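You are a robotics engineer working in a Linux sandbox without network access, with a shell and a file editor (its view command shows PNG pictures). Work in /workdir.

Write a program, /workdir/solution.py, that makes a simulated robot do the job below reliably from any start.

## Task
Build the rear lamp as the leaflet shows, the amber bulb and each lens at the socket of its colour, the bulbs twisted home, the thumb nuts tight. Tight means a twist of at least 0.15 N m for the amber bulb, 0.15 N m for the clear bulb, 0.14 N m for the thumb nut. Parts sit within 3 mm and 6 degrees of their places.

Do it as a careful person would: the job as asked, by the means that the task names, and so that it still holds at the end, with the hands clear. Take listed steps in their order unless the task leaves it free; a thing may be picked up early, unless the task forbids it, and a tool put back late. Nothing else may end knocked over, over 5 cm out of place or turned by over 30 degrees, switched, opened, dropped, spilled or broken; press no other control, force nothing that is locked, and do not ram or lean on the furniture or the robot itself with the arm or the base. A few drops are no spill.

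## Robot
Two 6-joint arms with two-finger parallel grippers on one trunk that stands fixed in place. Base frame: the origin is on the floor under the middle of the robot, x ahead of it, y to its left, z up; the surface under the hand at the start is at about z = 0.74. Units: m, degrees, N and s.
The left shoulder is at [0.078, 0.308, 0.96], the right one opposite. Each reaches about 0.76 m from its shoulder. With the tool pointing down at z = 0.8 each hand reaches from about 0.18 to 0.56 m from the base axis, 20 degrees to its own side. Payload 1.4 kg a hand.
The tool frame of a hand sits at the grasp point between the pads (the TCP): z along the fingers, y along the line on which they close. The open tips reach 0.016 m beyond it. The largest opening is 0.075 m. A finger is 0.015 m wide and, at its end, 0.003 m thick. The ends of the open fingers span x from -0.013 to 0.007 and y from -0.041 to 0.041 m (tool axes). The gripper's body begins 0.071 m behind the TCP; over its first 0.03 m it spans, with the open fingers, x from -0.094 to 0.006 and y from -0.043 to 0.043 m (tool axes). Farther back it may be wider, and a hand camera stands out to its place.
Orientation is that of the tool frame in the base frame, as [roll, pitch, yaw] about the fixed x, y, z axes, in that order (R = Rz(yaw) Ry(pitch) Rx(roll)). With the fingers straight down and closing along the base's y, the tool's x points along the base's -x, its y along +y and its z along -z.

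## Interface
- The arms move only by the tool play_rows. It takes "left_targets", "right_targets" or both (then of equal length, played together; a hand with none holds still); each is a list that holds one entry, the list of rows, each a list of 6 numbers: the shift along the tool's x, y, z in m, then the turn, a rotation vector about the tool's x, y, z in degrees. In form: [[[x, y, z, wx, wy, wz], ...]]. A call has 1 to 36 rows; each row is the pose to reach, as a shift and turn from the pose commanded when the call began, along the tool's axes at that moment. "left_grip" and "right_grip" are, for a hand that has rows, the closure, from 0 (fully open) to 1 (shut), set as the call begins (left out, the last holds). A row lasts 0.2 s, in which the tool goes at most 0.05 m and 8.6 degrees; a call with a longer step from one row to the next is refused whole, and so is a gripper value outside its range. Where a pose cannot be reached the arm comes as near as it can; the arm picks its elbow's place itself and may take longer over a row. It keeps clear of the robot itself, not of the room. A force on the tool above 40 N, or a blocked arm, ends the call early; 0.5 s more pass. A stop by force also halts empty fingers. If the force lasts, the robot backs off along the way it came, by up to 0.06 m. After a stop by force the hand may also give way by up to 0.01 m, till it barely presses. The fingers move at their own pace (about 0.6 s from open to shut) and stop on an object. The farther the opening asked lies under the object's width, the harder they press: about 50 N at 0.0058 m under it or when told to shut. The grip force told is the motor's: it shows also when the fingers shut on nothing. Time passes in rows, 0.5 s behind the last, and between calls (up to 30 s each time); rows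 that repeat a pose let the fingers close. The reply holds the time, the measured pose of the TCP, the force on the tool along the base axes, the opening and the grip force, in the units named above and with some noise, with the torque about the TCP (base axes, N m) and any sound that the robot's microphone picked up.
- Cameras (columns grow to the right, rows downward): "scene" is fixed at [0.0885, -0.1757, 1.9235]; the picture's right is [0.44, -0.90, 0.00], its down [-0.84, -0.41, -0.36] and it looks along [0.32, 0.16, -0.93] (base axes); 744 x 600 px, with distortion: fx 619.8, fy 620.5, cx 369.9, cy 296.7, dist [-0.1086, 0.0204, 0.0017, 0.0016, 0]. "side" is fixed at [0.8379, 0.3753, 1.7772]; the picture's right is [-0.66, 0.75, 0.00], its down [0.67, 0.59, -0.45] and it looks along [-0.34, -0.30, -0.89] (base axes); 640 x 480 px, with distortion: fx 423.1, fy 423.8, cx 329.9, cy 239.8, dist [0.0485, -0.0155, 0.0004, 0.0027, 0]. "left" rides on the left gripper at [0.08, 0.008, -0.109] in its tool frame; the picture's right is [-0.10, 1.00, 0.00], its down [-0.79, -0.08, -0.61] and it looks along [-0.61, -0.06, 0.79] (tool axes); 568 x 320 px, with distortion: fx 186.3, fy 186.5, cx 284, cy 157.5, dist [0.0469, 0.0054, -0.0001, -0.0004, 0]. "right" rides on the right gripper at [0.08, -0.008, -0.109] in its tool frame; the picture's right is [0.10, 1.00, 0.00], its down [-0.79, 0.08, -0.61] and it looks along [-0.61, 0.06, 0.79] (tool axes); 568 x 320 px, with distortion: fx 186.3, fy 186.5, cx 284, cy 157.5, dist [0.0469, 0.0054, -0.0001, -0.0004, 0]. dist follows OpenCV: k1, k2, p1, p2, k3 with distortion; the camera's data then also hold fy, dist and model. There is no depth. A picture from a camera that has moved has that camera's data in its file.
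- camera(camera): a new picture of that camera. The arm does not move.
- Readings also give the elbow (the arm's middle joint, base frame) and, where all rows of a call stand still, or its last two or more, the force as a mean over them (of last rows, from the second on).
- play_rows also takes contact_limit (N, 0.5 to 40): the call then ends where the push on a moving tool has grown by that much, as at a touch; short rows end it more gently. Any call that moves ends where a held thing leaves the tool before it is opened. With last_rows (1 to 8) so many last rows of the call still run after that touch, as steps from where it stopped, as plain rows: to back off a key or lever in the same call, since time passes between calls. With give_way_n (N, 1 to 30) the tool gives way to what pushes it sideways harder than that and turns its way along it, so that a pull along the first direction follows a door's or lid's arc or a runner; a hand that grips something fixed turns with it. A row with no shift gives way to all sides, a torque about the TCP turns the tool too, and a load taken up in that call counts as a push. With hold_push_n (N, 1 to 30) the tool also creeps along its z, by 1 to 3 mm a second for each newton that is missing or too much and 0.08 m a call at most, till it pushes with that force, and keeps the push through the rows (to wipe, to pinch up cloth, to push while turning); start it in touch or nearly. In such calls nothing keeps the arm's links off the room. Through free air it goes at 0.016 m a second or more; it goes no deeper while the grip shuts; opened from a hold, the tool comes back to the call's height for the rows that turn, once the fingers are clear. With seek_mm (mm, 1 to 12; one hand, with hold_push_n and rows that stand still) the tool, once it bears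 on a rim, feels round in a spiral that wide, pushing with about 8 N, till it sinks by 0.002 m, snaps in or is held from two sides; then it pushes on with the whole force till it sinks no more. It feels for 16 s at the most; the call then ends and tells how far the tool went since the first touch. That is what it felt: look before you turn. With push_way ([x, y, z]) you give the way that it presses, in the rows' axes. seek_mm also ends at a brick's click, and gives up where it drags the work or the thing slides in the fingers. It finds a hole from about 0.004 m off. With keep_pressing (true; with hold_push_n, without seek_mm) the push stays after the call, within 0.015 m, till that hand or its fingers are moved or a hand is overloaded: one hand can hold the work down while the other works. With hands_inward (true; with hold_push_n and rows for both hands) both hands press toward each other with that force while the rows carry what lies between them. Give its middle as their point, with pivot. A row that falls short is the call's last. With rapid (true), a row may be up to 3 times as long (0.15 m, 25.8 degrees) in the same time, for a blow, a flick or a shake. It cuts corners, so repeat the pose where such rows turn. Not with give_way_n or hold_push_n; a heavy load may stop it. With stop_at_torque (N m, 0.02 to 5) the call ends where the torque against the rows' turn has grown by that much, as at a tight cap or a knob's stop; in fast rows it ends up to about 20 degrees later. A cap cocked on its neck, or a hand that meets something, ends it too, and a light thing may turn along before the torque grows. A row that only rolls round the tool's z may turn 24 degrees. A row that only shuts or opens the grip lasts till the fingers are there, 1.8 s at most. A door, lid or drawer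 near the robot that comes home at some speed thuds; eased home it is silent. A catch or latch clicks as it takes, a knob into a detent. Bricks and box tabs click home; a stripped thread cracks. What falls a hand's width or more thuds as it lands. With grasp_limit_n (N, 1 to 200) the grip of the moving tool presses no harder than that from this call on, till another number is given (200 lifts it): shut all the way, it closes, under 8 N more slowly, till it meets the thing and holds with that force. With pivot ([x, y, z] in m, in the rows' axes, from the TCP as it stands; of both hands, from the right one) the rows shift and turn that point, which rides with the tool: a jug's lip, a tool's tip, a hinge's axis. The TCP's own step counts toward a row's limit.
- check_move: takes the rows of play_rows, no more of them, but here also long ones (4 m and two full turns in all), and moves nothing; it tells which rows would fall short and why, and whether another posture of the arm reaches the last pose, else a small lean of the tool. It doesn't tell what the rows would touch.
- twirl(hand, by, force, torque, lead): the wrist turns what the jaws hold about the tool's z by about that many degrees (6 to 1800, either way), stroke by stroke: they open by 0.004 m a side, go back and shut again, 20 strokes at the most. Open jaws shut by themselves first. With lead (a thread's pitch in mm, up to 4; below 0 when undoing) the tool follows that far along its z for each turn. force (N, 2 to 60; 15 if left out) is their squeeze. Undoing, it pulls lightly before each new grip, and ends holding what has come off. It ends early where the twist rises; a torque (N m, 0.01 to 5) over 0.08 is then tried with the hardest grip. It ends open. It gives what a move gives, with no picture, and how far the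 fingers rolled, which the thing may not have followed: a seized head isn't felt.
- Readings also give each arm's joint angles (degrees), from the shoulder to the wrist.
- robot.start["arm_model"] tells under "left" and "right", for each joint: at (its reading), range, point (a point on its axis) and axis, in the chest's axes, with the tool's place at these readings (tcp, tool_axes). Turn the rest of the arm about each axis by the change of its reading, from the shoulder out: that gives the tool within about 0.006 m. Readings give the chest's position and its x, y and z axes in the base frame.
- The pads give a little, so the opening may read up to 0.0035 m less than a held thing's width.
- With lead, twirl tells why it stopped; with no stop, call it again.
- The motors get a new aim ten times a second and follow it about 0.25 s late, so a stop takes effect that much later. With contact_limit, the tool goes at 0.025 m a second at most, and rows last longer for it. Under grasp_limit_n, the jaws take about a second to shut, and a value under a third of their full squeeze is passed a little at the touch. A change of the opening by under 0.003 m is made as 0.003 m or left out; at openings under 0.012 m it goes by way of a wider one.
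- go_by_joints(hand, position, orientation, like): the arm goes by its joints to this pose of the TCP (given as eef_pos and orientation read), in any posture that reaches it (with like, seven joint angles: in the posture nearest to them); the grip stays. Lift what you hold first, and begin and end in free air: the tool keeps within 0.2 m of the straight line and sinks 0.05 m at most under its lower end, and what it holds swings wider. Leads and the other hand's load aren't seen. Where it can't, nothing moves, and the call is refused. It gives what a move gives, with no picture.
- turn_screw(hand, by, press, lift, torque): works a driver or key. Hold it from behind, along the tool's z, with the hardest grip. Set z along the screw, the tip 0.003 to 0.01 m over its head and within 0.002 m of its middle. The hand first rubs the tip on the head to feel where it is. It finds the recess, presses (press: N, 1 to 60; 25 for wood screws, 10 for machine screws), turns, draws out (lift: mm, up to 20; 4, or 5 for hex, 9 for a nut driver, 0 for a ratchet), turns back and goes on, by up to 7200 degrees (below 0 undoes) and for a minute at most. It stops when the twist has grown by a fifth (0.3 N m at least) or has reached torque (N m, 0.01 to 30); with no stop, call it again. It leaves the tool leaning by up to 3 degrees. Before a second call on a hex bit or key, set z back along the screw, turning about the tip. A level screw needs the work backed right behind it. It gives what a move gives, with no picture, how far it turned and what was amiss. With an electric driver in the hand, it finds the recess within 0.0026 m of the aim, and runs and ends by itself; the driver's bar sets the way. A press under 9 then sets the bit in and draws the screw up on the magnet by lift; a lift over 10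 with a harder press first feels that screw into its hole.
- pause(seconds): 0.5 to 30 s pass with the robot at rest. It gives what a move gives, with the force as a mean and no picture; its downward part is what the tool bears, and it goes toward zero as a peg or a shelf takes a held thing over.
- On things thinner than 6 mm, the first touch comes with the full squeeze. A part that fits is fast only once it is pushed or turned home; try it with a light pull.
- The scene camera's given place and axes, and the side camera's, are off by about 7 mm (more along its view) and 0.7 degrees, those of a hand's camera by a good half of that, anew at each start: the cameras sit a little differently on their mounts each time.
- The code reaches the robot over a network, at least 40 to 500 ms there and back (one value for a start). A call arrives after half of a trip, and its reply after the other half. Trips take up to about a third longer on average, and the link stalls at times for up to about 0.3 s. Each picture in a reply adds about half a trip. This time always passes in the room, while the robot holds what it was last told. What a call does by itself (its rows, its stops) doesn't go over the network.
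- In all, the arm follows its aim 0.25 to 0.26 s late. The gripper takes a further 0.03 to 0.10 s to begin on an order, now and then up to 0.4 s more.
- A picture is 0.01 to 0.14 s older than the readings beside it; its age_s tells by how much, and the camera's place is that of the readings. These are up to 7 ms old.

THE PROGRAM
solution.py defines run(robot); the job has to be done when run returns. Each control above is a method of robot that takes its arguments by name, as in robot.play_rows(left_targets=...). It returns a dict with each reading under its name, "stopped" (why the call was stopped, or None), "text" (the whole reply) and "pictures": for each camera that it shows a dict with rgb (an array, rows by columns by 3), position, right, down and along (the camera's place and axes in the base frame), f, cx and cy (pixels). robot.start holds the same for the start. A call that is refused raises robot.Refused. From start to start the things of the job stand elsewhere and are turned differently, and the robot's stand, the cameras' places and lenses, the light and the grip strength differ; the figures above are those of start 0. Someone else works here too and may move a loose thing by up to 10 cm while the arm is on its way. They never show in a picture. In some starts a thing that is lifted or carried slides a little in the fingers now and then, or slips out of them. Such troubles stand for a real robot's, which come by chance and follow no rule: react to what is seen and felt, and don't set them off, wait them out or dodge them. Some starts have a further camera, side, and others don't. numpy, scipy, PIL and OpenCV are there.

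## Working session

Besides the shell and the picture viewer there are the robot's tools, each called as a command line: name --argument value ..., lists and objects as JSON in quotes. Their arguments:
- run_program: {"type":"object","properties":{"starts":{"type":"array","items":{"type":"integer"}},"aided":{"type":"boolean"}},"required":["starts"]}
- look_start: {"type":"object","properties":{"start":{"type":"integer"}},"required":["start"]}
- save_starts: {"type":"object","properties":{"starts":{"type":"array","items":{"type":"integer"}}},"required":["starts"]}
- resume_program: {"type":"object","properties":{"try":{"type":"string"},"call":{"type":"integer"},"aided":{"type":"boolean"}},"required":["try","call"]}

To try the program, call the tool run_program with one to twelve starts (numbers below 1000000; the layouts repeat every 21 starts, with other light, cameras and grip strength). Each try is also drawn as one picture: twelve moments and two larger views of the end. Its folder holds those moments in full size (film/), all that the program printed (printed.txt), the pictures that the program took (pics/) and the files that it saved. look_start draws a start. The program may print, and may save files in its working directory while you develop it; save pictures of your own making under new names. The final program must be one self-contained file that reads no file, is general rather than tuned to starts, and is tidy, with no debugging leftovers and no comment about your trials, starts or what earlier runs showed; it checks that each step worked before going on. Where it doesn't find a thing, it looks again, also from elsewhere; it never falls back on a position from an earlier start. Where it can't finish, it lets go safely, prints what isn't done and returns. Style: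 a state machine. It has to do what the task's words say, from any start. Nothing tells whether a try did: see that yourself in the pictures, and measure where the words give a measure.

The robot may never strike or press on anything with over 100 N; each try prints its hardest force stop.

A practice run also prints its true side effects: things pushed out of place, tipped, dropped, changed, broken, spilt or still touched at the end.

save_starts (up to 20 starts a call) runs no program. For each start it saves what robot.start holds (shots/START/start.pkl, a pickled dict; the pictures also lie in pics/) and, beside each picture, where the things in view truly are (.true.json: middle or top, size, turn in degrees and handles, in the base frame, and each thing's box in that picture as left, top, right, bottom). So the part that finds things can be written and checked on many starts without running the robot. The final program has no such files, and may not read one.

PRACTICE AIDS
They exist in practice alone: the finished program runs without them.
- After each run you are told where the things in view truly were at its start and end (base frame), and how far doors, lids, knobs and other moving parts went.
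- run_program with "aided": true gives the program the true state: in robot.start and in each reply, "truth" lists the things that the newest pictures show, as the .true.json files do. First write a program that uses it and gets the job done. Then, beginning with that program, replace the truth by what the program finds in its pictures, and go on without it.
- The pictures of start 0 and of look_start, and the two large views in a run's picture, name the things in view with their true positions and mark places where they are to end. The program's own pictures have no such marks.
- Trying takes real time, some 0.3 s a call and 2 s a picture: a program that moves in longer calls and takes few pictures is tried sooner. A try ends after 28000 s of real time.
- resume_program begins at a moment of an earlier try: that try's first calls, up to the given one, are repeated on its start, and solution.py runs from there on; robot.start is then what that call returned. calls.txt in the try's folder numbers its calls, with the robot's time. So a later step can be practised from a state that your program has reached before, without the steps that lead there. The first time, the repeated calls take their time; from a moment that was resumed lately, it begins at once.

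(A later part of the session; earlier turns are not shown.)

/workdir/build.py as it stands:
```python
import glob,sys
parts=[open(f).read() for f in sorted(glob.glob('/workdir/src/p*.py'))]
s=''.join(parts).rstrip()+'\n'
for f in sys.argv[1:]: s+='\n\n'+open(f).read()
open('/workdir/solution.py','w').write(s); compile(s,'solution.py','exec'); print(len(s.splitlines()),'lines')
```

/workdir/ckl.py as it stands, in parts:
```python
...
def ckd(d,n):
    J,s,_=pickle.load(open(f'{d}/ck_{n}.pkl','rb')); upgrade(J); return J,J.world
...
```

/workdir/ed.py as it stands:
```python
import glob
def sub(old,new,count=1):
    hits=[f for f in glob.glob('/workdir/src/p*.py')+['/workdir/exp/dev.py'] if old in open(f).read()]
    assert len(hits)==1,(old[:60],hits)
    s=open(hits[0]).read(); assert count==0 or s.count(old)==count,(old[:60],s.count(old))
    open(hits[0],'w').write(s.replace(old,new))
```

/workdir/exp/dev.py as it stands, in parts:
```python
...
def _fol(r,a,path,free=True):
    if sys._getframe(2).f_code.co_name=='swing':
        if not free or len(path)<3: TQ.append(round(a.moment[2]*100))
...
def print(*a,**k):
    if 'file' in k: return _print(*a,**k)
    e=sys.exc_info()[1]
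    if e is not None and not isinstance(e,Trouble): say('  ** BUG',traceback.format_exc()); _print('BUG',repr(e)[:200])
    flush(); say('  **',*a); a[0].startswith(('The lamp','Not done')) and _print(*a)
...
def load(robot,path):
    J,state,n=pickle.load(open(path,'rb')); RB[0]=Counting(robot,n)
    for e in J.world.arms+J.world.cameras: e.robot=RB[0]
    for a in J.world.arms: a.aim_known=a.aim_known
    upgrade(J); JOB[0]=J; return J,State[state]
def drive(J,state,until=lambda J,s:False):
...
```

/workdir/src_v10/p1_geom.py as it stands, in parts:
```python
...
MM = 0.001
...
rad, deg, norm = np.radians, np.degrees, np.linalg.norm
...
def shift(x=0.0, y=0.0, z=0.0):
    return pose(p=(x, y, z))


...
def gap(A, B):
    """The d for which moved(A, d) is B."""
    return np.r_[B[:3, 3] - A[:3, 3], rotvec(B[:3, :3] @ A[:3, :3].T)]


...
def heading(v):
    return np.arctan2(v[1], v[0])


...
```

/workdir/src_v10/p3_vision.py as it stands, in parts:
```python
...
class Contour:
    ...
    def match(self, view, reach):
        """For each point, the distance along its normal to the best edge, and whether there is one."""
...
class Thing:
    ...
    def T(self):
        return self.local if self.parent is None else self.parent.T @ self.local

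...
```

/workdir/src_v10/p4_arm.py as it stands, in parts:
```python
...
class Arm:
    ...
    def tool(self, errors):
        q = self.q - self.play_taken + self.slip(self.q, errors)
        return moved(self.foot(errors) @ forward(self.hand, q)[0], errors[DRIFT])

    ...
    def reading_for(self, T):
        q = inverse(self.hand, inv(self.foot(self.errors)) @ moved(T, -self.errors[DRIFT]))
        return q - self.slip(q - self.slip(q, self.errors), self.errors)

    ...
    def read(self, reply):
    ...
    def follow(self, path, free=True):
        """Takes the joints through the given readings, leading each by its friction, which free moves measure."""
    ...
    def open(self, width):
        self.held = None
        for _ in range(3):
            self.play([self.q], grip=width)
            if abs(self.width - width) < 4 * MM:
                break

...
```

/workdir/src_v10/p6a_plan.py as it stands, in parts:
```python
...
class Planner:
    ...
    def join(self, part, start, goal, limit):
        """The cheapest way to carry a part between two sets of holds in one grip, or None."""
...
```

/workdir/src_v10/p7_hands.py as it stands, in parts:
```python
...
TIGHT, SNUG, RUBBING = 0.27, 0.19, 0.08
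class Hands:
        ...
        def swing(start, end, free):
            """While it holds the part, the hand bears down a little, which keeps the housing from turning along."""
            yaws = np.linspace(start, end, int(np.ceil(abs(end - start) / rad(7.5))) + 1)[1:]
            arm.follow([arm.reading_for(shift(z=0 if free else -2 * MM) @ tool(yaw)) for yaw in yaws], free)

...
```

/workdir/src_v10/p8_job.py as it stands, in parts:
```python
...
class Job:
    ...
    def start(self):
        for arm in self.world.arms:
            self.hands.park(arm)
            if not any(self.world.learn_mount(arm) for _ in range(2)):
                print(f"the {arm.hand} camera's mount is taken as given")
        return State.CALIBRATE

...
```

```bash
cd /workdir && grep -nE "^TURN|torque|\*\*|  turn |shut.* z[5-9]" runs/089_start209/log.txt | head -40 | cut -c1-150; n=$(grep -n "^TURN" runs/089_start209/log.txt | head -1 | cut -d: -f1); sed -n "$n,$((n+12))p" runs/089_start209/log.txt | cut -c1-200; grep -E "swing|turn_home" runs/089_start209/trace.txt | head -45 | cut -c1-160
```

```text
83:  ** fetch: the left arm stopped: stopped in row 7 (left hand): the held thing left the tool; the commanded pose is now the measured one
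85:  shut 0.0 39.7 z86
131:TURN clear bulb @216 t460
132:  turn clear bulb right 8 142 -68
135:  shut 23.9 52.3 z58
136:  torque 4 7 6 11 17 25 13 21 22 50 w 23.9 turned 102
160:TURN clear bulb @291 t627
161:  turn clear bulb right 0 135 -85
164:  shut 23.9 51.7 z60
165:  torque 3 5 6 10 16 20 18 53 w 23.9 turned 94
190:TURN amber bulb @354 t752
191:  turn amber bulb left 15 37 -103
194:  shut 23.9 52.2 z53
195:  torque 6 6 7 14 15 15 15 20 24 20 28 31 35 w 23.9 turned 104
315:TURN thumb nut @568 t1143
316:  turn thumb nut right 0 131 -89
319:  shut 18.7 53.0 z70
320:  torque 5 8 7 6 w 18.7 turned 213
321:  shut 18.7 52.1 z70
322:  torque 6 9 6 6 w 18.7 turned 426
323:  shut 18.7 51.4 z67
324:  torque 4 6 9 3 w 18.7 turned 639
326:  shut 18.7 52.3 z68
327:  torque 5 11 5 8 w 18.7 turned 852
328:  shut 19.0 51.9 z67
329:  torque 6 7 7 4 w 19.0 turned 1065
330:  shut 18.7 51.7 z66
331:  torque 10 1 8 6 w 18.7 turned 1278
333:  shut 18.7 51.8 z65
334:  torque 5 9 5 8 w 18.5 turned 1491
335:  shut 18.2 52.0 z64
336:  torque 5 7 5 7 w 18.2 turned 1704
337:  shut 18.2 52.1 z64
338:  torque 6 4 6 10 4 7 9 6 13 6 4 9 w 18.2 turned 1917
340:  shut 18.2 51.4 z63
341:  torque 1 6 5 4 6 11 8 6 9 4 6 7 9 7 6 4 8 w 18.2 turned 2130
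342:  shut 18.5 52.0 z64
343:  torque 8 5 10 22 30 34 38 w 18.5 turned 2184
363:TURN thumb nut @722 t1444
364:  turn thumb nut left 15 65 -105
TURN clear bulb @216 t460
  turn clear bulb right 8 142 -68
  L221 housing 0.72~0.73/363e[1,2,0]
  L223 housing 0.62/386e[1,2,0]
  shut 23.9 52.3 z58
  torque 4 7 6 11 17 25 13 21 22 50 w 23.9 turned 102
FETCH amber bulb @237 t496
  pick clear bulb [408.9 149.9 751.2] left cost 3.5 lean 32 pitch 50 -> [598.6  52.  747.7]
  L242 housing 0.84/181e[2,1,0] | clear bulb 0.76~0.77/87e[-1,0,0]t82/82
  L244 housing 0.84/139e[2,2,0] | clear bulb 0.68~0.72/93e[-1,0,0]t82/82
  settled [ 0.5  0.3 -0.4] 3
  shut 23.9 30.2 z21
  L252 clear bulb 0.66/63e[-1,0,1]t82/82
222 r glide turn_home tcp [463.2 -43.4  57.7] inH [ 1.3 -3.1 57. ] lag  w 38.0 0.0 [-4.8 -2.6  2.4] -0.06
224 r swing turn_home tcp [463.2 -42.2  57.7] inH [ 0.1 -3.2 56.9] lag  w 38.0 0.0 [-6.2 -4.5  1.7] 0.04
225 r shut turn_home tcp [464.5 -41.5  58.1] inH [-0.5 -1.8 57.4] lag  w 23.9 51.5 [5.9 4.  3.8] -0.09
226 r shut turn_home tcp [464.6 -41.3  58.2] inH [-0.7 -1.7 57.5] lag  w 23.9 52.3 [7.  5.2 2.6] -0.06
227 r swing turn_home tcp [464.5 -41.8  57. ] inH [-0.2 -1.8 56.2] lag  w 23.9 52.4 [-5.2 -3.5  1.2] 0.07
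228 r swing turn_home tcp [464.2 -41.6  56.7] inH [-0.5 -2.1 56. ] lag  w 23.9 52.4 [-5.6 -4.1  0.1] 0.06
229 r swing turn_home tcp [464.  -41.3  56.3] inH [-0.8 -2.3 55.6] lag  w 23.9 51.6 [-5.8 -3.6  0. ] 0.11
230 r swing turn_home tcp [464.5 -41.5  56.1] inH [-0.5 -1.8 55.3] lag  w 23.9 52.4 [2.8 0.6 4.8] 0.17
231 r swing turn_home tcp [464.9 -41.6  57.1] inH [-0.4 -1.4 56.4] lag  w 23.9 52.0 [ 2.8  1.7 -3.3] 0.25
232 r swing turn_home tcp [464.4 -40.5  57.2] inH [-1.6 -1.8 56.4] lag  w 23.9 52.3 [-0.3 -0.7 -3.1] 0.13
233 r swing turn_home tcp [464.7 -39.6  56.8] inH [-2.4 -1.5 56.1] lag  w 23.9 52.0 [ 5.4  2.6 -2.8] 0.21
234 r swing turn_home tcp [464.5 -38.9  57. ] inH [-3.1 -1.6 56.3] lag  w 23.9 52.2 [ 2.   1.5 -4.7] 0.22
235 r swing turn_home tcp [462.4 -39.7  56.6] inH [-2.5 -3.8 55.9] lag  w 23.9 52.3 [6.8 4.6 0.6] 0.5
236 r open turn_home tcp [459.9 -40.7  53.2] inH [-1.6 -6.3 52.5] lag  w 38.0 0.1 [ 4.   2.1 -0.5] -0.06
295 r glide turn_home tcp [ 451.3 -110.9   58.7] inH [72.6 -3.2 58.1] lag  w 39.0 0.1 [-1.2 -0.5  1.1] 0.06
297 r swing turn_home tcp [ 455.5 -109.1   59.3] inH [70.2  0.6 58.7] lag  w 39.0 0.0 [-5.4 -3.   1.6] 0.03
298 r shut turn_home tcp [ 454.6 -109.1   59.6] inH [70.4 -0.2 58.9] lag  w 23.9 51.7 [3.9 2.9 3.5] -0.09
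299 r shut turn_home tcp [ 454.5 -109.    59.5] inH [70.2 -0.3 58.9] lag  w 23.9 51.7 [4.4 2.9 2.3] -0.05
300 r swing turn_home tcp [ 456.1 -109.6   59.2] inH [70.7  1.4 58.6] lag  w 23.9 52.3 [-3.4 -0.9 -0.1] 0.05
301 r swing turn_home tcp [ 456.2 -110.9   58.8] inH [71.9  1.6 58.1] lag  w 23.9 51.9 [-5.2 -2.2  0.9] 0.06
302 r swing turn_home tcp [ 457.3 -111.2   58.3] inH [72.1  2.7 57.7] lag  w 23.9 51.8 [4.7 1.8 7.4] 0.1
303 r swing turn_home tcp [ 456.8 -112.3   58.7] inH [73.2  2.3 58. ] lag  w 23.9 52.1 [6.8 3.  1.2] 0.16
304 r swing turn_home tcp [ 456.7 -112.3   58.6] inH [73.3  2.3 58. ] lag  w 23.9 51.8 [-3.  -0.4  1.8] 0.2
305 r swing turn_home tcp [ 456.6 -112.9   58.5] inH [73.8  2.2 57.8] lag  w 23.9 52.1 [ 5.5  1.8 -0.3] 0.18
306 r swing turn_home tcp [ 456.3 -113.    58.2] inH [74.   1.9 57.5] lag  w 23.9 51.8 [6.6 2.1 0.8] 0.53
307 r open turn_home tcp [ 455.5 -113.    57.7] inH [74.1  1.1 57. ] lag  w 38.0 0.0 [2.5 1.3 0.9] -0.02
358 l glide turn_home tcp [470.8  30.9  60.7] inH [-71.1  -1.4  60. ] lag  w 38.7 0.1 [-1.1  0.3  2.4] 0.05
360 l swing turn_home tcp [467.9  33.4  53.2] inH [-73.1  -4.4  52.6] lag  w 38.7 0.1 [ 6.3 -5.2 -1.6] 0.06
361 l shut turn_home tcp [468.5  33.   53.3] inH [-72.8  -3.8  52.6] lag  w 23.9 52.0 [ 4.9 -4.9  1. ] -0.05
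362 l shut turn_home tcp [468.5  33.   53.3] inH [-72.8  -3.8  52.6] lag  w 23.9 52.2 [ 2.7 -3.8  0.6] 0.0
363 l swing turn_home tcp [467.4  34.4  53. ] inH [-74.   -5.1  52.3] lag  w 23.9 51.7 [ 6.6 -4.4 -2.5] 0.06
364 l swing turn_home tcp [467.4  35.2  52.8] inH [-74.8  -5.1  52.2] lag  w 23.9 51.6 [ 7.  -3.9 -2. ] 0.07
365 l swing turn_home tcp [467.4  35.7  52.7] inH [-75.2  -5.3  52.1] lag  w 23.9 51.9 [ 1.5 -0.9 -3.2] 0.14
366 l swing turn_home tcp [467.   35.9  52.6] inH [-75.5  -5.6  52. ] lag  w 23.9 52.1 [ 0.   0.5 -4.9] 0.15
367 l swing turn_home tcp [467.5  36.   52.8] inH [-75.6  -5.2  52.1] lag  w 23.9 51.9 [ 2.5 -0.9 -3.6] 0.15
368 l swing turn_home tcp [467.4  36.5  54.9] inH [-76.   -5.3  54.2] lag  w 23.9 52.2 [-2.6  1.3 -5.6] 0.15
369 l swing turn_home tcp [468.6  38.3  54.8] inH [-78.   -4.4  54.2] lag  w 23.9 52.0 [-2.   0.1 -5.4] 0.2
370 l swing turn_home tcp [470.4  38.6  52.9] inH [-78.6  -2.7  52.2] lag  w 23.9 52.2 [-7.6  5.7  0. ] 0.24
371 l swing turn_home tcp [470.6  38.4  53.4] inH [-78.4  -2.4  52.7] lag  w 23.9 52.1 [-3.1  2.  -4.8] 0.2
372 l swing turn_home tcp [471.6  38.9  53.5] inH [-79.1  -1.5  52.9] lag  w 23.9 51.9 [-1.6  1.2 -3.4] 0.28
373 l swing turn_home tcp [470.9  38.2  52.6] inH [-78.3  -2.1  52. ] lag  w 23.9 52.1 [-7.1  4.2 -0.1] 0.31
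374 l swing turn_home tcp [471.   38.2  52.7] inH [-78.3  -2.   52.1] lag  w 23.9 52.2 [-5.9  4.   0.2] 0.35
375 l open turn_home tcp [470.1  38.2  53.7] inH [-78.1  -2.9  53.1] lag  w 37.7 0.1 [ 0.5 -1.1 -0.2] -0.06
572 r glide turn_home tcp [ 405.  -165.    68.7] inH [137.   -0.8  67.7] lag  w 32.8 0.0 [0.2 0.4 2.2] -0.09
574 r swing turn_home tcp [ 407.  -165.6   69.9] inH [136.4   1.6  68.9] lag  w 32.8 0.0 [-3.3 -1.3  0.5] 0.05
```

```bash
cd /workdir && cat ckl.py; sed -n 80,160p exp/dev.py | cut -c1-330; ls runs/089_start209 | grep ck_ | tr '\n' ' '
```

```text
import pickle,sys,types,glob
src=''.join(open(f).read() for f in sorted(glob.glob('/workdir/src/p*.py')))
sol=types.ModuleType('sol'); sys.modules['sol']=sol; exec(compile(src,'src','exec'),sol.__dict__); globals().update({k:v for k,v in sol.__dict__.items() if k[0]!='_'})
np.set_printoptions(precision=1,suppress=True,linewidth=200)
def ck(run,n):
    J,s,_=pickle.load(open(glob.glob(f'/workdir/runs/{run:03d}_*')[0]+f'/ck_{n}.pkl','rb')); return J,J.world

import json,re,os
def rdir(run,start): return glob.glob(f'/workdir/runs/{run:03d}_start{start}')[0]
def cks(d): return sorted(int(re.search(r'ck_(\d+)',f).group(1)) for f in glob.glob(d+'/ck_*.pkl'))
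def ckd(d,n):
    J,s,_=pickle.load(open(f'{d}/ck_{n}.pkl','rb')); upgrade(J); return J,J.world
class FakeRobot:
    def __init__(s,pic,hand): s.pic,s.hand=pic,hand
    def camera(s,camera): return {'pictures':{camera:s.pic}}
def picture(d,n):
    cams=[int(l.split()[0]) for l in open(d+'/calls.txt') if l.strip().endswith('camera')]
    fs=sorted((f for f in glob.glob(d+'/pics/*.png') if not os.path.basename(f).startswith('000')),key=lambda f:int(os.path.basename(f).split('_')[0]))
    f=fs[cams.index(n)-len(cams)]; p=json.load(open(f[:-4]+'.json')); p['rgb']=cv2.imread(f)[...,::-1]
    return p,os.path.basename(f)[:-4].split('_')[1]
def replay(d,n,k=None,width=None):
    """world at the checkpoint k (default: the last one before n), with picture n"""
    J,w=ckd(d,k if k is not None else max(c for c in cks(d) if c<n)); p,hand=picture(d,n); arm=w.arms[HANDS.index(hand)]
    arm.robot=FakeRobot(p,hand); arm.set_joints(inverse(hand,View(p).told@inv(arm.mount)))
    if width: arm.width=width
    return J,w,arm,w.picture(arm)
def draw(view,sets,k=3,crop=None):
    im=cv2.resize((255*(view.rgb[...,::-1]/255.)**0.75).astype(np.uint8),None,fx=k,fy=k,interpolation=cv2.INTER_CUBIC)
    for pts,col in sets:
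        for u in pts: cv2.circle(im,tuple(np.round((u+0.5)*k-0.5).astype(int)),1,col,-1)
    return im if crop is None else im[crop[1]*k:crop[3]*k,crop[0]*k:crop[2]*k]
def hits(w,view,thing,T):
    own=w.housing.fitted if thing is w.housing else []
    c=Contour(view,thing.features(),T,[p for t in w.things(thing,*own) for p in t.placed()]); m,f=c.match(view,2.)
    return c,m,f

_d=open('/workdir/exp/dev.py').read(); exec(_d[_d.index('def upgrade'):_d.index('def load(')])
    if sys._getframe(1).f_code.co_name=='check': say(f"  {'astray' if st else 'seated'} {s.fit:.2f} d{t.distance_to(s.T)*1e3:.1f} {(inv(t.T)@s.T)[:3,3]*1e3} t{deg(tilt_of(inv(t.T)@s.T)):.0f}")
    return s
World.sight=_sight
wrap_(Hands,'press',lambda r,H,p,pt,off:say('  pressed',off*1e3,r,'h %.1f'%((apply(H._low,TIP)[:,2].min()-apply(p.T,pt)[2])*1e3)))
wrap_(Hands,'rise',None,lambda H,*a:setattr(H,'_low',H.arm.T))
wrap_(Arm,'shut',lambda r,a,f:say(f'  shut {a.width*1e3:.1f} {a.squeeze} z{a.T[2,3]*1e3-740:.0f}'))
def _pick(H,p,w):
    T=p.T@w.spin@w.grip.tool; say(f'  pick {p.name} {p.middle()*1e3} {w.arm.hand} cost {w.cost:.1f} lean {deg(np.arccos(-T[2,2])):.0f} pitch {deg(np.arccos(-w.grip.tool[2,2])):.0f}{' WALL'*w.grip.by_wall} -> {w.goal[:3,3]*1e3}')
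wrap_(Hands,'pick_up',None,_pick)
def _uw(r,W,p,o):
    a=p.parent; s=unit((p.T[:3,3]-a.camera(a.errors)[:3,3])); carry=lever(p.T[:3,3]-o.T[:3,3]); cov=W.belief.expected(p.blocks()+[(w,-carry@b) for w,b in o.blocks()])
    say('  unsure',np.sqrt(np.diag(r.T@cov[:2,:2]@r))*1e3,'z %.1f'%(np.sqrt(cov[2,2])*1e3),'major',round(deg(heading(r[:,0]))),'sight',round(deg(heading(s))),round(s[2],2),'tool y',round(deg(heading(a.T[:3,1]))))
wrap_(World,'unsure_ways',_uw)
wrap_(Hands,'pull',None,lambda H,s,p:say('  pull',s,p*1e3))
wrap_(Hands,'stir',None,lambda H,T,r:say('  stir',gap(T,H.arm.T)[:3]*1e3,H.arm.force))
def _rel(H,T,cov,parent=None):
    p=H.arm.held; say('  release',p.name,'off',(inv(T)@p.T)[:3,3]*1e3,'tilt',round(deg(tilt_of(inv(T)@p.T)),1),'F',H.arm.force)
wrap_(Hands,'let_go',None,_rel)
wrap_(Arm,'settle',lambda r,a,T,*t:say('  settled',gap(T,a.T)[:3]*1e3,RB[0].n-a._n),lambda a,T,*t:setattr(a,'_n',RB[0].n))
TQ=[]
def _fol(r,a,path,free=True):
    if sys._getframe(2).f_code.co_name=='swing':
        if not free or len(path)<3: TQ.append(round(a.moment[2]*100))
def _opn(a,w):
    if TQ: say('  torque',*TQ,'w',round(a.width*1e3,1),'turned',round(JOB[0].item.turned)); TQ.clear()
wrap_(Arm,'follow',_fol); wrap_(Arm,'open',None,_opn)
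wrap_(Hands,'turn_home',None,lambda H,p,a,pit,f,l:say('  turn',p.name,a.hand,pit,round(deg(f)),round(deg(l))))
_print=print
def print(*a,**k):
    if 'file' in k: return _print(*a,**k)
    e=sys.exc_info()[1]
    if e is not None and not isinstance(e,Trouble): say('  ** BUG',traceback.format_exc()); _print('BUG',repr(e)[:200])
    flush(); say('  **',*a); a[0].startswith(('The lamp','Not done')) and _print(*a)
def save(J,state):
    r=RB[0]; eyes=J.world.arms+J.world.cameras
    for e in eyes: e.robot=None
    pickle.dump((J,state.name,r.n),open(f'ck_{r.n}.pkl','wb'))
    for e in eyes: e.robot=r
def upgrade(J):
    w=J.world; b=Belief(); w.__dict__.setdefault('mishaps',[]); J.__dict__.setdefault('fits_left',0); J.__dict__.setdefault('count',0)
    for t in w.items:
        if not isinstance(t,Block):
            f=type(t)(b,t.colour) if hasattr(t,'colour') else type(t)(b); t.shape,t.extras=f.shape,f.extras
            if 'details' in f.__dict__: t.details=f.details
    for t in w.blocks+list(w.rests.values()):
        for sh,_ in t.pieces(): sh.clear=False; sh.seen_from=0; sh.covered=False
def load(robot,path):
    J,state,n=pickle.load(open(path,'rb')); RB[0]=Counting(robot,n)
    for e in J.world.arms+J.world.cameras: e.robot=RB[0]
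    for a in J.world.arms: a.aim_known=a.aim_known
    upgrade(J); JOB[0]=J; return J,State[state]
def drive(J,state,until=lambda J,s:False):
    t0=time.time()
    try:
        while state is not State.END and not until(J,state):
            if state is not State.CHOOSE: save(J,state); say(f'{state.name} {J.item.name if J.item else ""} @{RB[0].n} t{RB[0].t:.0f}')
            state=J.step(state); flush()
    except Exception:
        say(traceback.format_exc()); _print(traceback.format_exc()[-600:])
    say('END',state.name,'calls',RB[0].n,'t',RB[0].t,'real',round(time.time()-t0),'cpu',round(time.process_time()),'setbacks',J.setbacks); _print('setbacks',J.setbacks)
def run(robot):
    RB[0]=Counting(robot); JOB[0]=J=Job(RB[0]); drive(J,State.START,UNTIL)
UNTIL=lambda J,s:RB[0].n>2600 or J.setbacks>14
wrap_(Hands,'leeway',lambda r,H,axis:say('  leeway',axis,'%.1f'%(r*1e3),'inH',apply(inv(H.world.housing.T),H.arm.held.T[:3,3])*1e3))
wrap_(Hands,'withdraw',lambda r,H,p:say('  withdraw',r,H.arm.force))
ck_0.pkl ck_106.pkl ck_117.pkl ck_120.pkl ck_133.pkl ck_137.pkl ck_139.pkl ck_145.pkl ck_163.pkl ck_176.pkl ck_190.pkl ck_193.pkl ck_203.pkl ck_216.pkl ck_237.pkl ck_259.pkl ck_276.pkl ck_28.pkl ck_291.pkl ck_308.pkl ck_31.pkl ck_328.pkl ck_33.pkl ck_339.pkl ck_35.pkl ck_354.pkl ck_37.pkl ck_376.pkl ck_385.pkl ck_39.pkl ck_394.pkl ck_41.pkl ck_412.pkl ck_415.pkl ck_427.pkl ck_439.pkl ck_442.pkl ck_454.pkl ck_466.pkl ck_469.pkl ck_47.pkl ck_479.pkl ck_491.pkl ck_494.pkl ck_507.pkl ck_520.pkl ck_53.pkl ck_537.pkl ck_540.pkl ck_55.pkl ck_551.pkl ck_568.pkl ck_6.pkl ck_60.pkl ck_62.pkl ck_64.pkl ck_66.pkl ck_690.pkl ck_700.pkl ck_722.pkl ck_77.pkl ck_870.pkl ck_89.pkl ck_94.pkl 
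```

```bash
cd /workdir && ls runs/089_start209/pics | tail -4; cat > spin.py <<'EOF'
import sys
from ckl import *
for d in sorted(sum((glob.glob(f'runs/{r}_*') for r in sys.argv[1:]),[])):
    L=open(d+'/log.txt').read().split('\n'); st=[(m.group(1),m.group(2),int(m.group(3)),i) for i,l in enumerate(L) if (m:=re.match(r'([A-Z]+) (.*) @(\d+)',l))]
    out=[]
    for k,(s,name,n,i) in enumerate(st):
        if s!='TURN': continue
        nxt=next((j for j in range(k+1,len(st)) if st[j][0] in('TURN','CHECK','FINISH')),None)
        if nxt is None: continue
        try:
            J,w=ckd(d,n); J2,w2=ckd(d,st[nxt][2])
        except Exception as e: continue
        dy=(deg(heading(w2.housing.T[:3,0])-heading(w.housing.T[:3,0]))+180)%360-180
        tq=[l for l in L[i:st[k+1][3]] if 'torque' in l]; tn=[l for l in L[i:st[k+1][3]] if l.startswith('  turn ')]
        if 'bulb' in name: out.append(f"x{J.item.seat_x*1e3:.0f} {tn[0].split()[3][0] if tn else ''}{tn[0].split()[4] if tn else ''} {dy:.0f}/{tq[-1].split()[-1] if tq else ''}")
    print(d[5:],' | '.join(out))
EOF
python3 spin.py 084 087 089
```

```text
867_left.json
867_left.png
902_left.json
902_left.png
084_start53 x0 l8 -3/96 | x74 l0 -0/92 | x-74 r8 -0/94
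084_start54 x74 r8 1/94 | x0 r0 -0/94 | x-74 r0 -0/94
084_start58 x74 l8 -1/94 | x0 r8 0/94 | x-74 r0 -0/94
084_start60 x0 l0 -0/92 | x74 l0 -0/94 | x-74 l0 0/94
084_start65 x-74 l0 -1/94 | x0 r8 -0/94 | x74 r0 -0/94
084_start68 x0 r0 0/94 | x74 r0 -0/94 | x-74 r0 -0/94
084_start71 x0 r8 -1/94 | x74 l8 -2/94 | x-74 r0 -1/94
084_start72 x-74 r8 -1/98 | x74 l0 -0/94 | x0 l8 -1/94
084_start76 x74 l0 0/94 | x-74 l0 0/96 | x0 l0 -0/94
084_start77 x-74 r0 0/94 | x0 r0 -0/94 | x74 r0 -0/94
084_start83 x0 r8 -0/94 | x74 r0 -2/96 | x-74 l15 -1/94
084_start99 
087_start105 x74 r0 -1/94 | x-74 l0 -0/94 | x0 r0 0/94
087_start106 x0 r0 -0/94 | x-74 r0 0/94 | x74 l8 -0/94
087_start108 x-74 r0 -1/94 | x0 r0 0/94 | x74 r8 -0/94
087_start109 x-74 r0 0/94 | x0 r0 -0/94 | x74 r0 -0/94
087_start111 x74 r0 -1/94 | x0 l8 0/94 | x-74 l8 -0/94
087_start112 x74 l8 -2/94 | x-74 l0 -0/94 | x0 l0 -0/94
087_start115 x74 r0 -1/94 | x-74 r0 -0/94 | x0 r0 -0/94
087_start116 x74 l8 -0/94 | x0 r8 -0/94 | x-74 r0 -0/94
087_start120 x74 r8 -0/94 | x-74 l0 0/94 | x0 l0 -0/94
087_start122 x0 r0 0/94 | x-74 r0 -0/94 | x74 l0 -1/96
087_start124 x74 r8 -1/94 | x0 r0 -1/94 | x-74 r0 -0/94
087_start141 x74 r8 -0/92 | x-74 l0 0/92 | x0 l0 0/94
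089_start201 x74 r8 -0/92 | x0 r0 1/94 | x-74 r0 -1/94
089_start209 x0 r8 -10/102 | x74 r0 -1/94 | x-74 l15 -11/104
```

```bash
cd /workdir && cat exp/y.py; python3 - <<'EOF'
from ed import sub
sub('''        def swing(start, end, free):
            """While it holds the part, the hand bears down a little, which keeps the housing from turning along."""
            yaws = np.linspace(start, end, int(np.ceil(abs(end - start) / rad(7.5))) + 1)[1:]
            arm.follow([arm.reading_for(shift(z=0 if free else -2 * MM) @ tool(yaw)) for yaw in yaws], free)
''','''        def swing(start, end, down=None):
            """While it holds the part, the hand bears down on it, which keeps the housing from turning along."""
            yaws = np.linspace(start, end, int(np.ceil(abs(end - start) / rad(7.5))) + 1)[1:]
            arm.follow([arm.reading_for(shift(z=-(down or 0)) @ tool(yaw)) for yaw in yaws], down is None)
''')
sub("swing(first, yaw, True)","swing(first, yaw)")
sub("swing(yaw, first, True)","swing(yaw, first)")
sub('''            while yaw > last and torque < TIGHT and snug < 4:
''','''            down = part.bearing + max(gap(arm.T, tool(yaw))[2], 0)
            while yaw > last and torque < TIGHT and snug < 4:
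''')
sub("swing(yaw, yaw - step, False)","swing(yaw, yaw - step, down)")
sub("easy_turn, most_turn, turn_opening = 40, 260, 38 * MM","easy_turn, most_turn, turn_opening, bearing = 40, 260, 38 * MM, 6 * MM")
EOF
grep -n "easy_turn\|def gap" src/*.py; sed -n '/^def gap/,/^def /p' src/p1_geom.py; sed -n '/^class Nut/,/^class /p' src/p5a_parts.py
```

```text
def run(robot):
    t=robot.start['time_s']
    CK='/workdir/runs/084_start54/ck_800.pkl' if t>1600 else '/workdir/runs/084_start77/ck_719.pkl'
    J,state=load(robot,CK)
    s0=J.setbacks
    drive(J,state,lambda J,s:s.name=='TURN' or J.setbacks>s0)
src/p1_geom.py:79:def gap(A, B):
src/p5a_parts.py:270:    easy_turn, most_turn, turn_opening, bearing = 40, 260, 38 * MM, 6 * MM
src/p5a_parts.py:334:    easy_turn, most_turn, turn_opening = 1800, 3400, 32 * MM
src/p7_hands.py:356:                step = 4 if torque > RUBBING else np.clip(part.easy_turn - part.turned, 14, 75)
def gap(A, B):
    """The d for which moved(A, d) is B."""
    return np.r_[B[:3, 3] - A[:3, 3], rotvec(B[:3, :3] @ A[:3, :3].T)]


def lever(r):
class Nut(Part):
    stuff, section, size_doubt, swivel = "black", 9 * MM, 0.03, 0.5
    usual_grips = grips_over(4 * MM, range(-10, 56, 5), lambda p: min((p / 18) ** 2, 8))
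    rescue_grips = grips_over(4 * MM, range(60, 91, 5), lambda p: 8) + capsized_grips(NUT, 3 * MM)
    widths, opening, release, force = (15 * MM, 22 * MM), 36 * MM, 30 * MM, 30
    seat, hover, mouth, aim = 48 * MM, 58 * MM, 49 * MM, 44 * MM
    in_hand = spread(1.5, 0.4, 0.7, 0.7)
    easy_turn, most_turn, turn_opening = 1800, 3400, 32 * MM

    def __init__(self, belief):
        super().__init__(belief, "thumb nut", NUT)

    def read(self, view):
        """Upside down it has much the same outline, but shows its thread, dark or as shiny brass."""
        rings = [self.middle() + circle(r * MM, 7 * MM, 0)[:, :3] for r in (1.2, 5.6)]
        if self.fallen and abs(self.T[2, 2]) > 0.9 and view.shows(rings[1]).all():
            hole, face = (np.median([sample(c, view.project(ring)) for c in cv2.split(view.lab)], 1) for ring in rings)
            if norm(face - hole) < 1.5 if self.is_toppled() else norm(face - hole) > 2.8:
                self.put(self.T @ pose(rot_y(np.pi), 2 * self.shape.centre), spread(1, 0.3, 0.2, 0.1))

    def turn_grip(self, pitch, yaw):
        return pinch_above((0, 0, self.seat + (3 - min(self.turned / 360, 4.5)) * MM), pitch, yaw)


class Plate(Part):
```

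```bash
cd /workdir && python3 - <<'EOF'
from ed import sub
sub("easy_turn, most_turn, turn_opening = 1800, 3400, 32 * MM","easy_turn, most_turn, turn_opening, bearing = 1800, 3400, 32 * MM, 2 * MM")
sub('''def _fol(r,a,path,free=True):''','''def _fol(r,a,path,free=True):''')
EOF
cat > exp/y.py <<'EOF'
def run(robot):
    t=robot.start['time_s']
    CK='/workdir/runs/089_start209/ck_%d.pkl'%(216 if t<600 else 354)
    J,state=load(robot,CK)
    s0=J.setbacks
    drive(J,state,lambda J,s:s.name!='TURN')
EOF
python3 build.py exp/dev.py exp/y.py
```

```text
2931 lines
```

resume_program --try "089_start209" --call 216 --aided true

```text
start 209: the program ran to its end; ended at 497 s after 21 calls; force stops 0; side effects: none; picture: runs/090_start209/film.png
truly, at the start (base frame, m): lamp housing middle [0.472, -0.044, 0.764], turned -88.0 degrees; reflector bowl middle [0.715, 0.013, 0.756], turned -91.0 degrees; amber lens middle [0.527, -0.492, 0.759], turned 176.0 degrees; reflector bowl middle [0.586, 0.097, 0.756], turned 7.0 degrees; red lens middle [0.581, -0.182, 0.759], turned 3.0 degrees; reflector bowl middle [0.63, -0.066, 0.756], turned -108.0 degrees; clear lens middle [0.516, -0.37, 0.759], turned -9.0 degrees; blue seal middle [0.679, 0.323, 0.758], turned -92.0 degrees; chrome bezel middle [0.686, -0.306, 0.76], turned -85.0 degrees; amber bulb middle [0.427, 0.236, 0.751], turned 82.0 degrees; clear bulb middle [0.41, 0.149, 0.751], turned -180.0 degrees; clear bulb middle [0.513, 0.424, 0.751], turned -131.0 degrees; thumb nut middle [0.503, -0.287, 0.747], turned -81.0 degrees; thumb nut middle [0.447, -0.339, 0.747], turned 154.0 degrees; bulb block middle [0.483, 0.276, 0.748], turned -90.0 degrees; reflector block middle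 [0.578, 0.306, 0.747], turned -90.0 degrees
truly, at the end (base frame, m): lamp housing middle [0.471, -0.044, 0.764], turned -88.0 degrees; reflector bowl middle [0.462, 0.03, 0.764], turned -123.0 degrees; amber lens middle [0.527, -0.492, 0.759], turned 176.0 degrees; reflector bowl middle [0.464, -0.044, 0.764], turned -2.0 degrees; red lens middle [0.581, -0.182, 0.759], turned 3.0 degrees; reflector bowl middle [0.466, -0.117, 0.764], turned -116.0 degrees; clear lens middle [0.516, -0.37, 0.759], turned -9.0 degrees; blue seal middle [0.679, 0.323, 0.758], turned -92.0 degrees; chrome bezel middle [0.686, -0.306, 0.76], turned -85.0 degrees; amber bulb middle [0.427, 0.236, 0.751], turned 82.0 degrees; clear bulb middle [0.41, 0.149, 0.751], turned -180.0 degrees; clear bulb middle [0.464, -0.044, 0.777], turned 97.0 degrees; thumb nut middle [0.503, -0.287, 0.747], turned -81.0 degrees; thumb nut middle [0.447, -0.339, 0.747], turned 154.0 degrees; bulb block middle [0.483, 0.276, 0.748], turned -90.0 degrees; bezel rest middle [0.686, -0.306, 0.748], turned -85.0 degrees
setbacks 1
```

resume_program --try "089_start209" --call 354 --aided true

```text
start 209: the program ran to its end; ended at 776 s after 17 calls; force stops 0; side effects: none; picture: runs/091_start209/film.png
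truly, at the start (base frame, m): lamp housing middle [0.472, -0.044, 0.764], turned -88.0 degrees; reflector bowl middle [0.715, 0.013, 0.756], turned -91.0 degrees; amber lens middle [0.527, -0.492, 0.759], turned 176.0 degrees; reflector bowl middle [0.586, 0.097, 0.756], turned 7.0 degrees; red lens middle [0.581, -0.182, 0.759], turned 3.0 degrees; reflector bowl middle [0.63, -0.066, 0.756], turned -108.0 degrees; clear lens middle [0.516, -0.37, 0.759], turned -9.0 degrees; blue seal middle [0.679, 0.323, 0.758], turned -92.0 degrees; chrome bezel middle [0.686, -0.306, 0.76], turned -85.0 degrees; amber bulb middle [0.427, 0.236, 0.751], turned 82.0 degrees; clear bulb middle [0.41, 0.149, 0.751], turned -180.0 degrees; clear bulb middle [0.513, 0.424, 0.751], turned -131.0 degrees; thumb nut middle [0.503, -0.287, 0.747], turned -81.0 degrees; thumb nut middle [0.447, -0.339, 0.747], turned 154.0 degrees; bulb block middle [0.483, 0.276, 0.748], turned -90.0 degrees; reflector block middle [0.578, 0.306, 0.747], turned -90.0 degrees
truly, at the end (base frame, m): lamp housing middle [0.468, -0.042, 0.764], turned -97.0 degrees; reflector bowl middle [0.47, 0.032, 0.764], turned -130.0 degrees; amber lens middle [0.527, -0.492, 0.759], turned 176.0 degrees; reflector bowl middle [0.461, -0.041, 0.764], turned -10.0 degrees; red lens middle [0.581, -0.182, 0.759], turned 3.0 degrees; reflector bowl middle [0.453, -0.115, 0.764], turned -126.0 degrees; clear lens middle [0.516, -0.37, 0.759], turned -9.0 degrees; blue seal middle [0.679, 0.323, 0.758], turned -92.0 degrees; chrome bezel middle [0.686, -0.306, 0.76], turned -85.0 degrees; amber bulb middle [0.471, 0.032, 0.777], turned -34.0 degrees; clear bulb middle [0.452, -0.115, 0.777], turned 28.0 degrees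; clear bulb middle [0.461, -0.041, 0.777], turned 87.0 degrees; thumb nut middle [0.503, -0.287, 0.747], turned -81.0 degrees; thumb nut middle [0.447, -0.339, 0.747], turned 154.0 degrees; bulb block middle [0.483, 0.276, 0.748], turned -90.0 degrees; reflector block middle [0.578, 0.306, 0.747], turned -90.0 degrees
setbacks 1
```

```bash
cd /workdir; for d in runs/090_* runs/091_*; do cat $d/log.txt | cut -c1-150; cut -c1-140 $d/trace.txt | grep turn_home; done
```

```text
TURN clear bulb @216 t0
  turn clear bulb right 8 142 -68
  L223 housing 0.72~0.73/366e[1,2,0]
  L225 housing 0.63/388e[1,2,0]
  shut 23.9 52.1 z57
  torque 5 8 7 11 17 25 23 58 w 23.9 turned 94
END CHOOSE calls 237 t 496.6 real 19 cpu 1 setbacks 1
224 r glide turn_home tcp [464.  -43.2  58.1] inH [ 0.8 -2.2 57.4] lag  w 38.0 0.0 [ 0.1 -0.3  1.7] -0.05
226 r swing turn_home tcp [463.3 -42.5  57.5] inH [ 0.3 -3.1 56.7] lag  w 38.0 0.0 [-4.7 -3.2  1.6] 0.05
227 r shut turn_home tcp [464.2 -42.   57.8] inH [-0.2 -2.1 57.1] lag  w 23.9 52.0 [6.4 2.4 3. ] -0.09
228 r shut turn_home tcp [464.4 -41.9  57.4] inH [-0.3 -1.9 56.6] lag  w 23.9 52.1 [5.1 3.9 2.2] -0.05
229 r swing turn_home tcp [464.  -42.4  56.3] inH [ 0.2 -2.3 55.6] lag  w 23.9 51.9 [-5.  -4.6  3.7] 0.08
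230 r swing turn_home tcp [463.9 -42.2  56.1] inH [ 0.  -2.4 55.4] lag  w 23.9 51.7 [-6.6 -4.3  3.1] 0.07
231 r swing turn_home tcp [463.8 -42.2  55.9] inH [-0.  -2.5 55.2] lag  w 23.9 52.0 [-7.3 -5.3  3.3] 0.11
232 r swing turn_home tcp [464.  -42.1  55.7] inH [-0.1 -2.3 55. ] lag  w 23.9 52.4 [2.3 0.2 7.7] 0.17
233 r swing turn_home tcp [463.9 -42.3  54.7] inH [ 0.1 -2.4 53.9] lag  w 23.9 52.2 [1.9 1.  6.5] 0.25
234 r swing turn_home tcp [463.6 -41.7  55. ] inH [-0.5 -2.7 54.2] lag  w 23.9 52.5 [-3.7 -3.2  2.7] 0.23
235 r swing turn_home tcp [464.1 -41.8  54.9] inH [-0.4 -2.1 54.2] lag  w 23.9 52.4 [-1.5 -1.8  3.7] 0.58
236 r open turn_home tcp [464.8 -40.3  55. ] inH [-1.8 -1.4 54.2] lag  w 38.0 0.0 [6.2 4.  2.7] -0.07
TURN amber bulb @354 t0
  turn amber bulb left 15 37 -103
  L357 red lens 0.83/115e[2,3,1] | housing 0.68~0.66/391e[2,1,0]
  L359 housing 0.62/412e[2,1,0]
  shut 23.9 52.2 z54
  torque 7 7 4 10 20 23 21 54 w 23.9 turned 94
END CHOOSE calls 371 t 775.9 real 15 cpu 1 setbacks 1
358 l glide turn_home tcp [469.3  31.5  59.8] inH [-71.7  -2.2  59.2] lag  w 39.3 0.0 [-0.6  1.8  1.9] -0.02
360 l swing turn_home tcp [467.3  33.   54.3] inH [-73.   -4.   53.6] lag  w 39.3 0.0 [ 5.8 -4.1 -1.2] 0.07
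361 l shut turn_home tcp [467.9  32.6  54.3] inH [-72.7  -3.4  53.7] lag  w 23.9 52.0 [ 3.8 -1.3  0.7] 0.0
362 l shut turn_home tcp [468.   32.5  54.3] inH [-72.6  -3.3  53.7] lag  w 23.9 52.2 [ 0.4 -1.1  0.5] 0.0
363 l swing turn_home tcp [467.2  34.1  53.4] inH [-74.1  -4.3  52.7] lag  w 23.9 52.1 [ 5.5 -3.8  0.9] 0.07
364 l swing turn_home tcp [466.9  35.   52.5] inH [-74.9  -4.6  51.8] lag  w 23.9 52.2 [-1.5  1.7  4.1] 0.04
365 l swing turn_home tcp [467.   35.1  52.4] inH [-75.   -4.5  51.7] lag  w 23.9 51.7 [-2.   2.4  2.8] 0.1
366 l swing turn_home tcp [467.8  35.2  52.8] inH [-75.2  -3.8  52.2] lag  w 23.9 51.7 [-6.4  5.9  3.2] 0.2
367 l swing turn_home tcp [468.   35.3  52.8] inH [-75.3  -3.6  52.1] lag  w 23.9 51.9 [-5.4  4.9  4.1] 0.23
368 l swing turn_home tcp [468.3  35.5  52.7] inH [-75.6  -3.3  52.1] lag  w 23.9 51.7 [-6.9  5.9  3.5] 0.21
369 l swing turn_home tcp [468.4  35.7  52.8] inH [-75.8  -3.2  52.2] lag  w 23.9 51.9 [-7.5  4.8  2.5] 0.54
370 l open turn_home tcp [469.1  36.6  51.4] inH [-76.8  -2.6  50.8] lag  w 38.0 0.0 [ 0.   0.3 -0.5] -0.03
```

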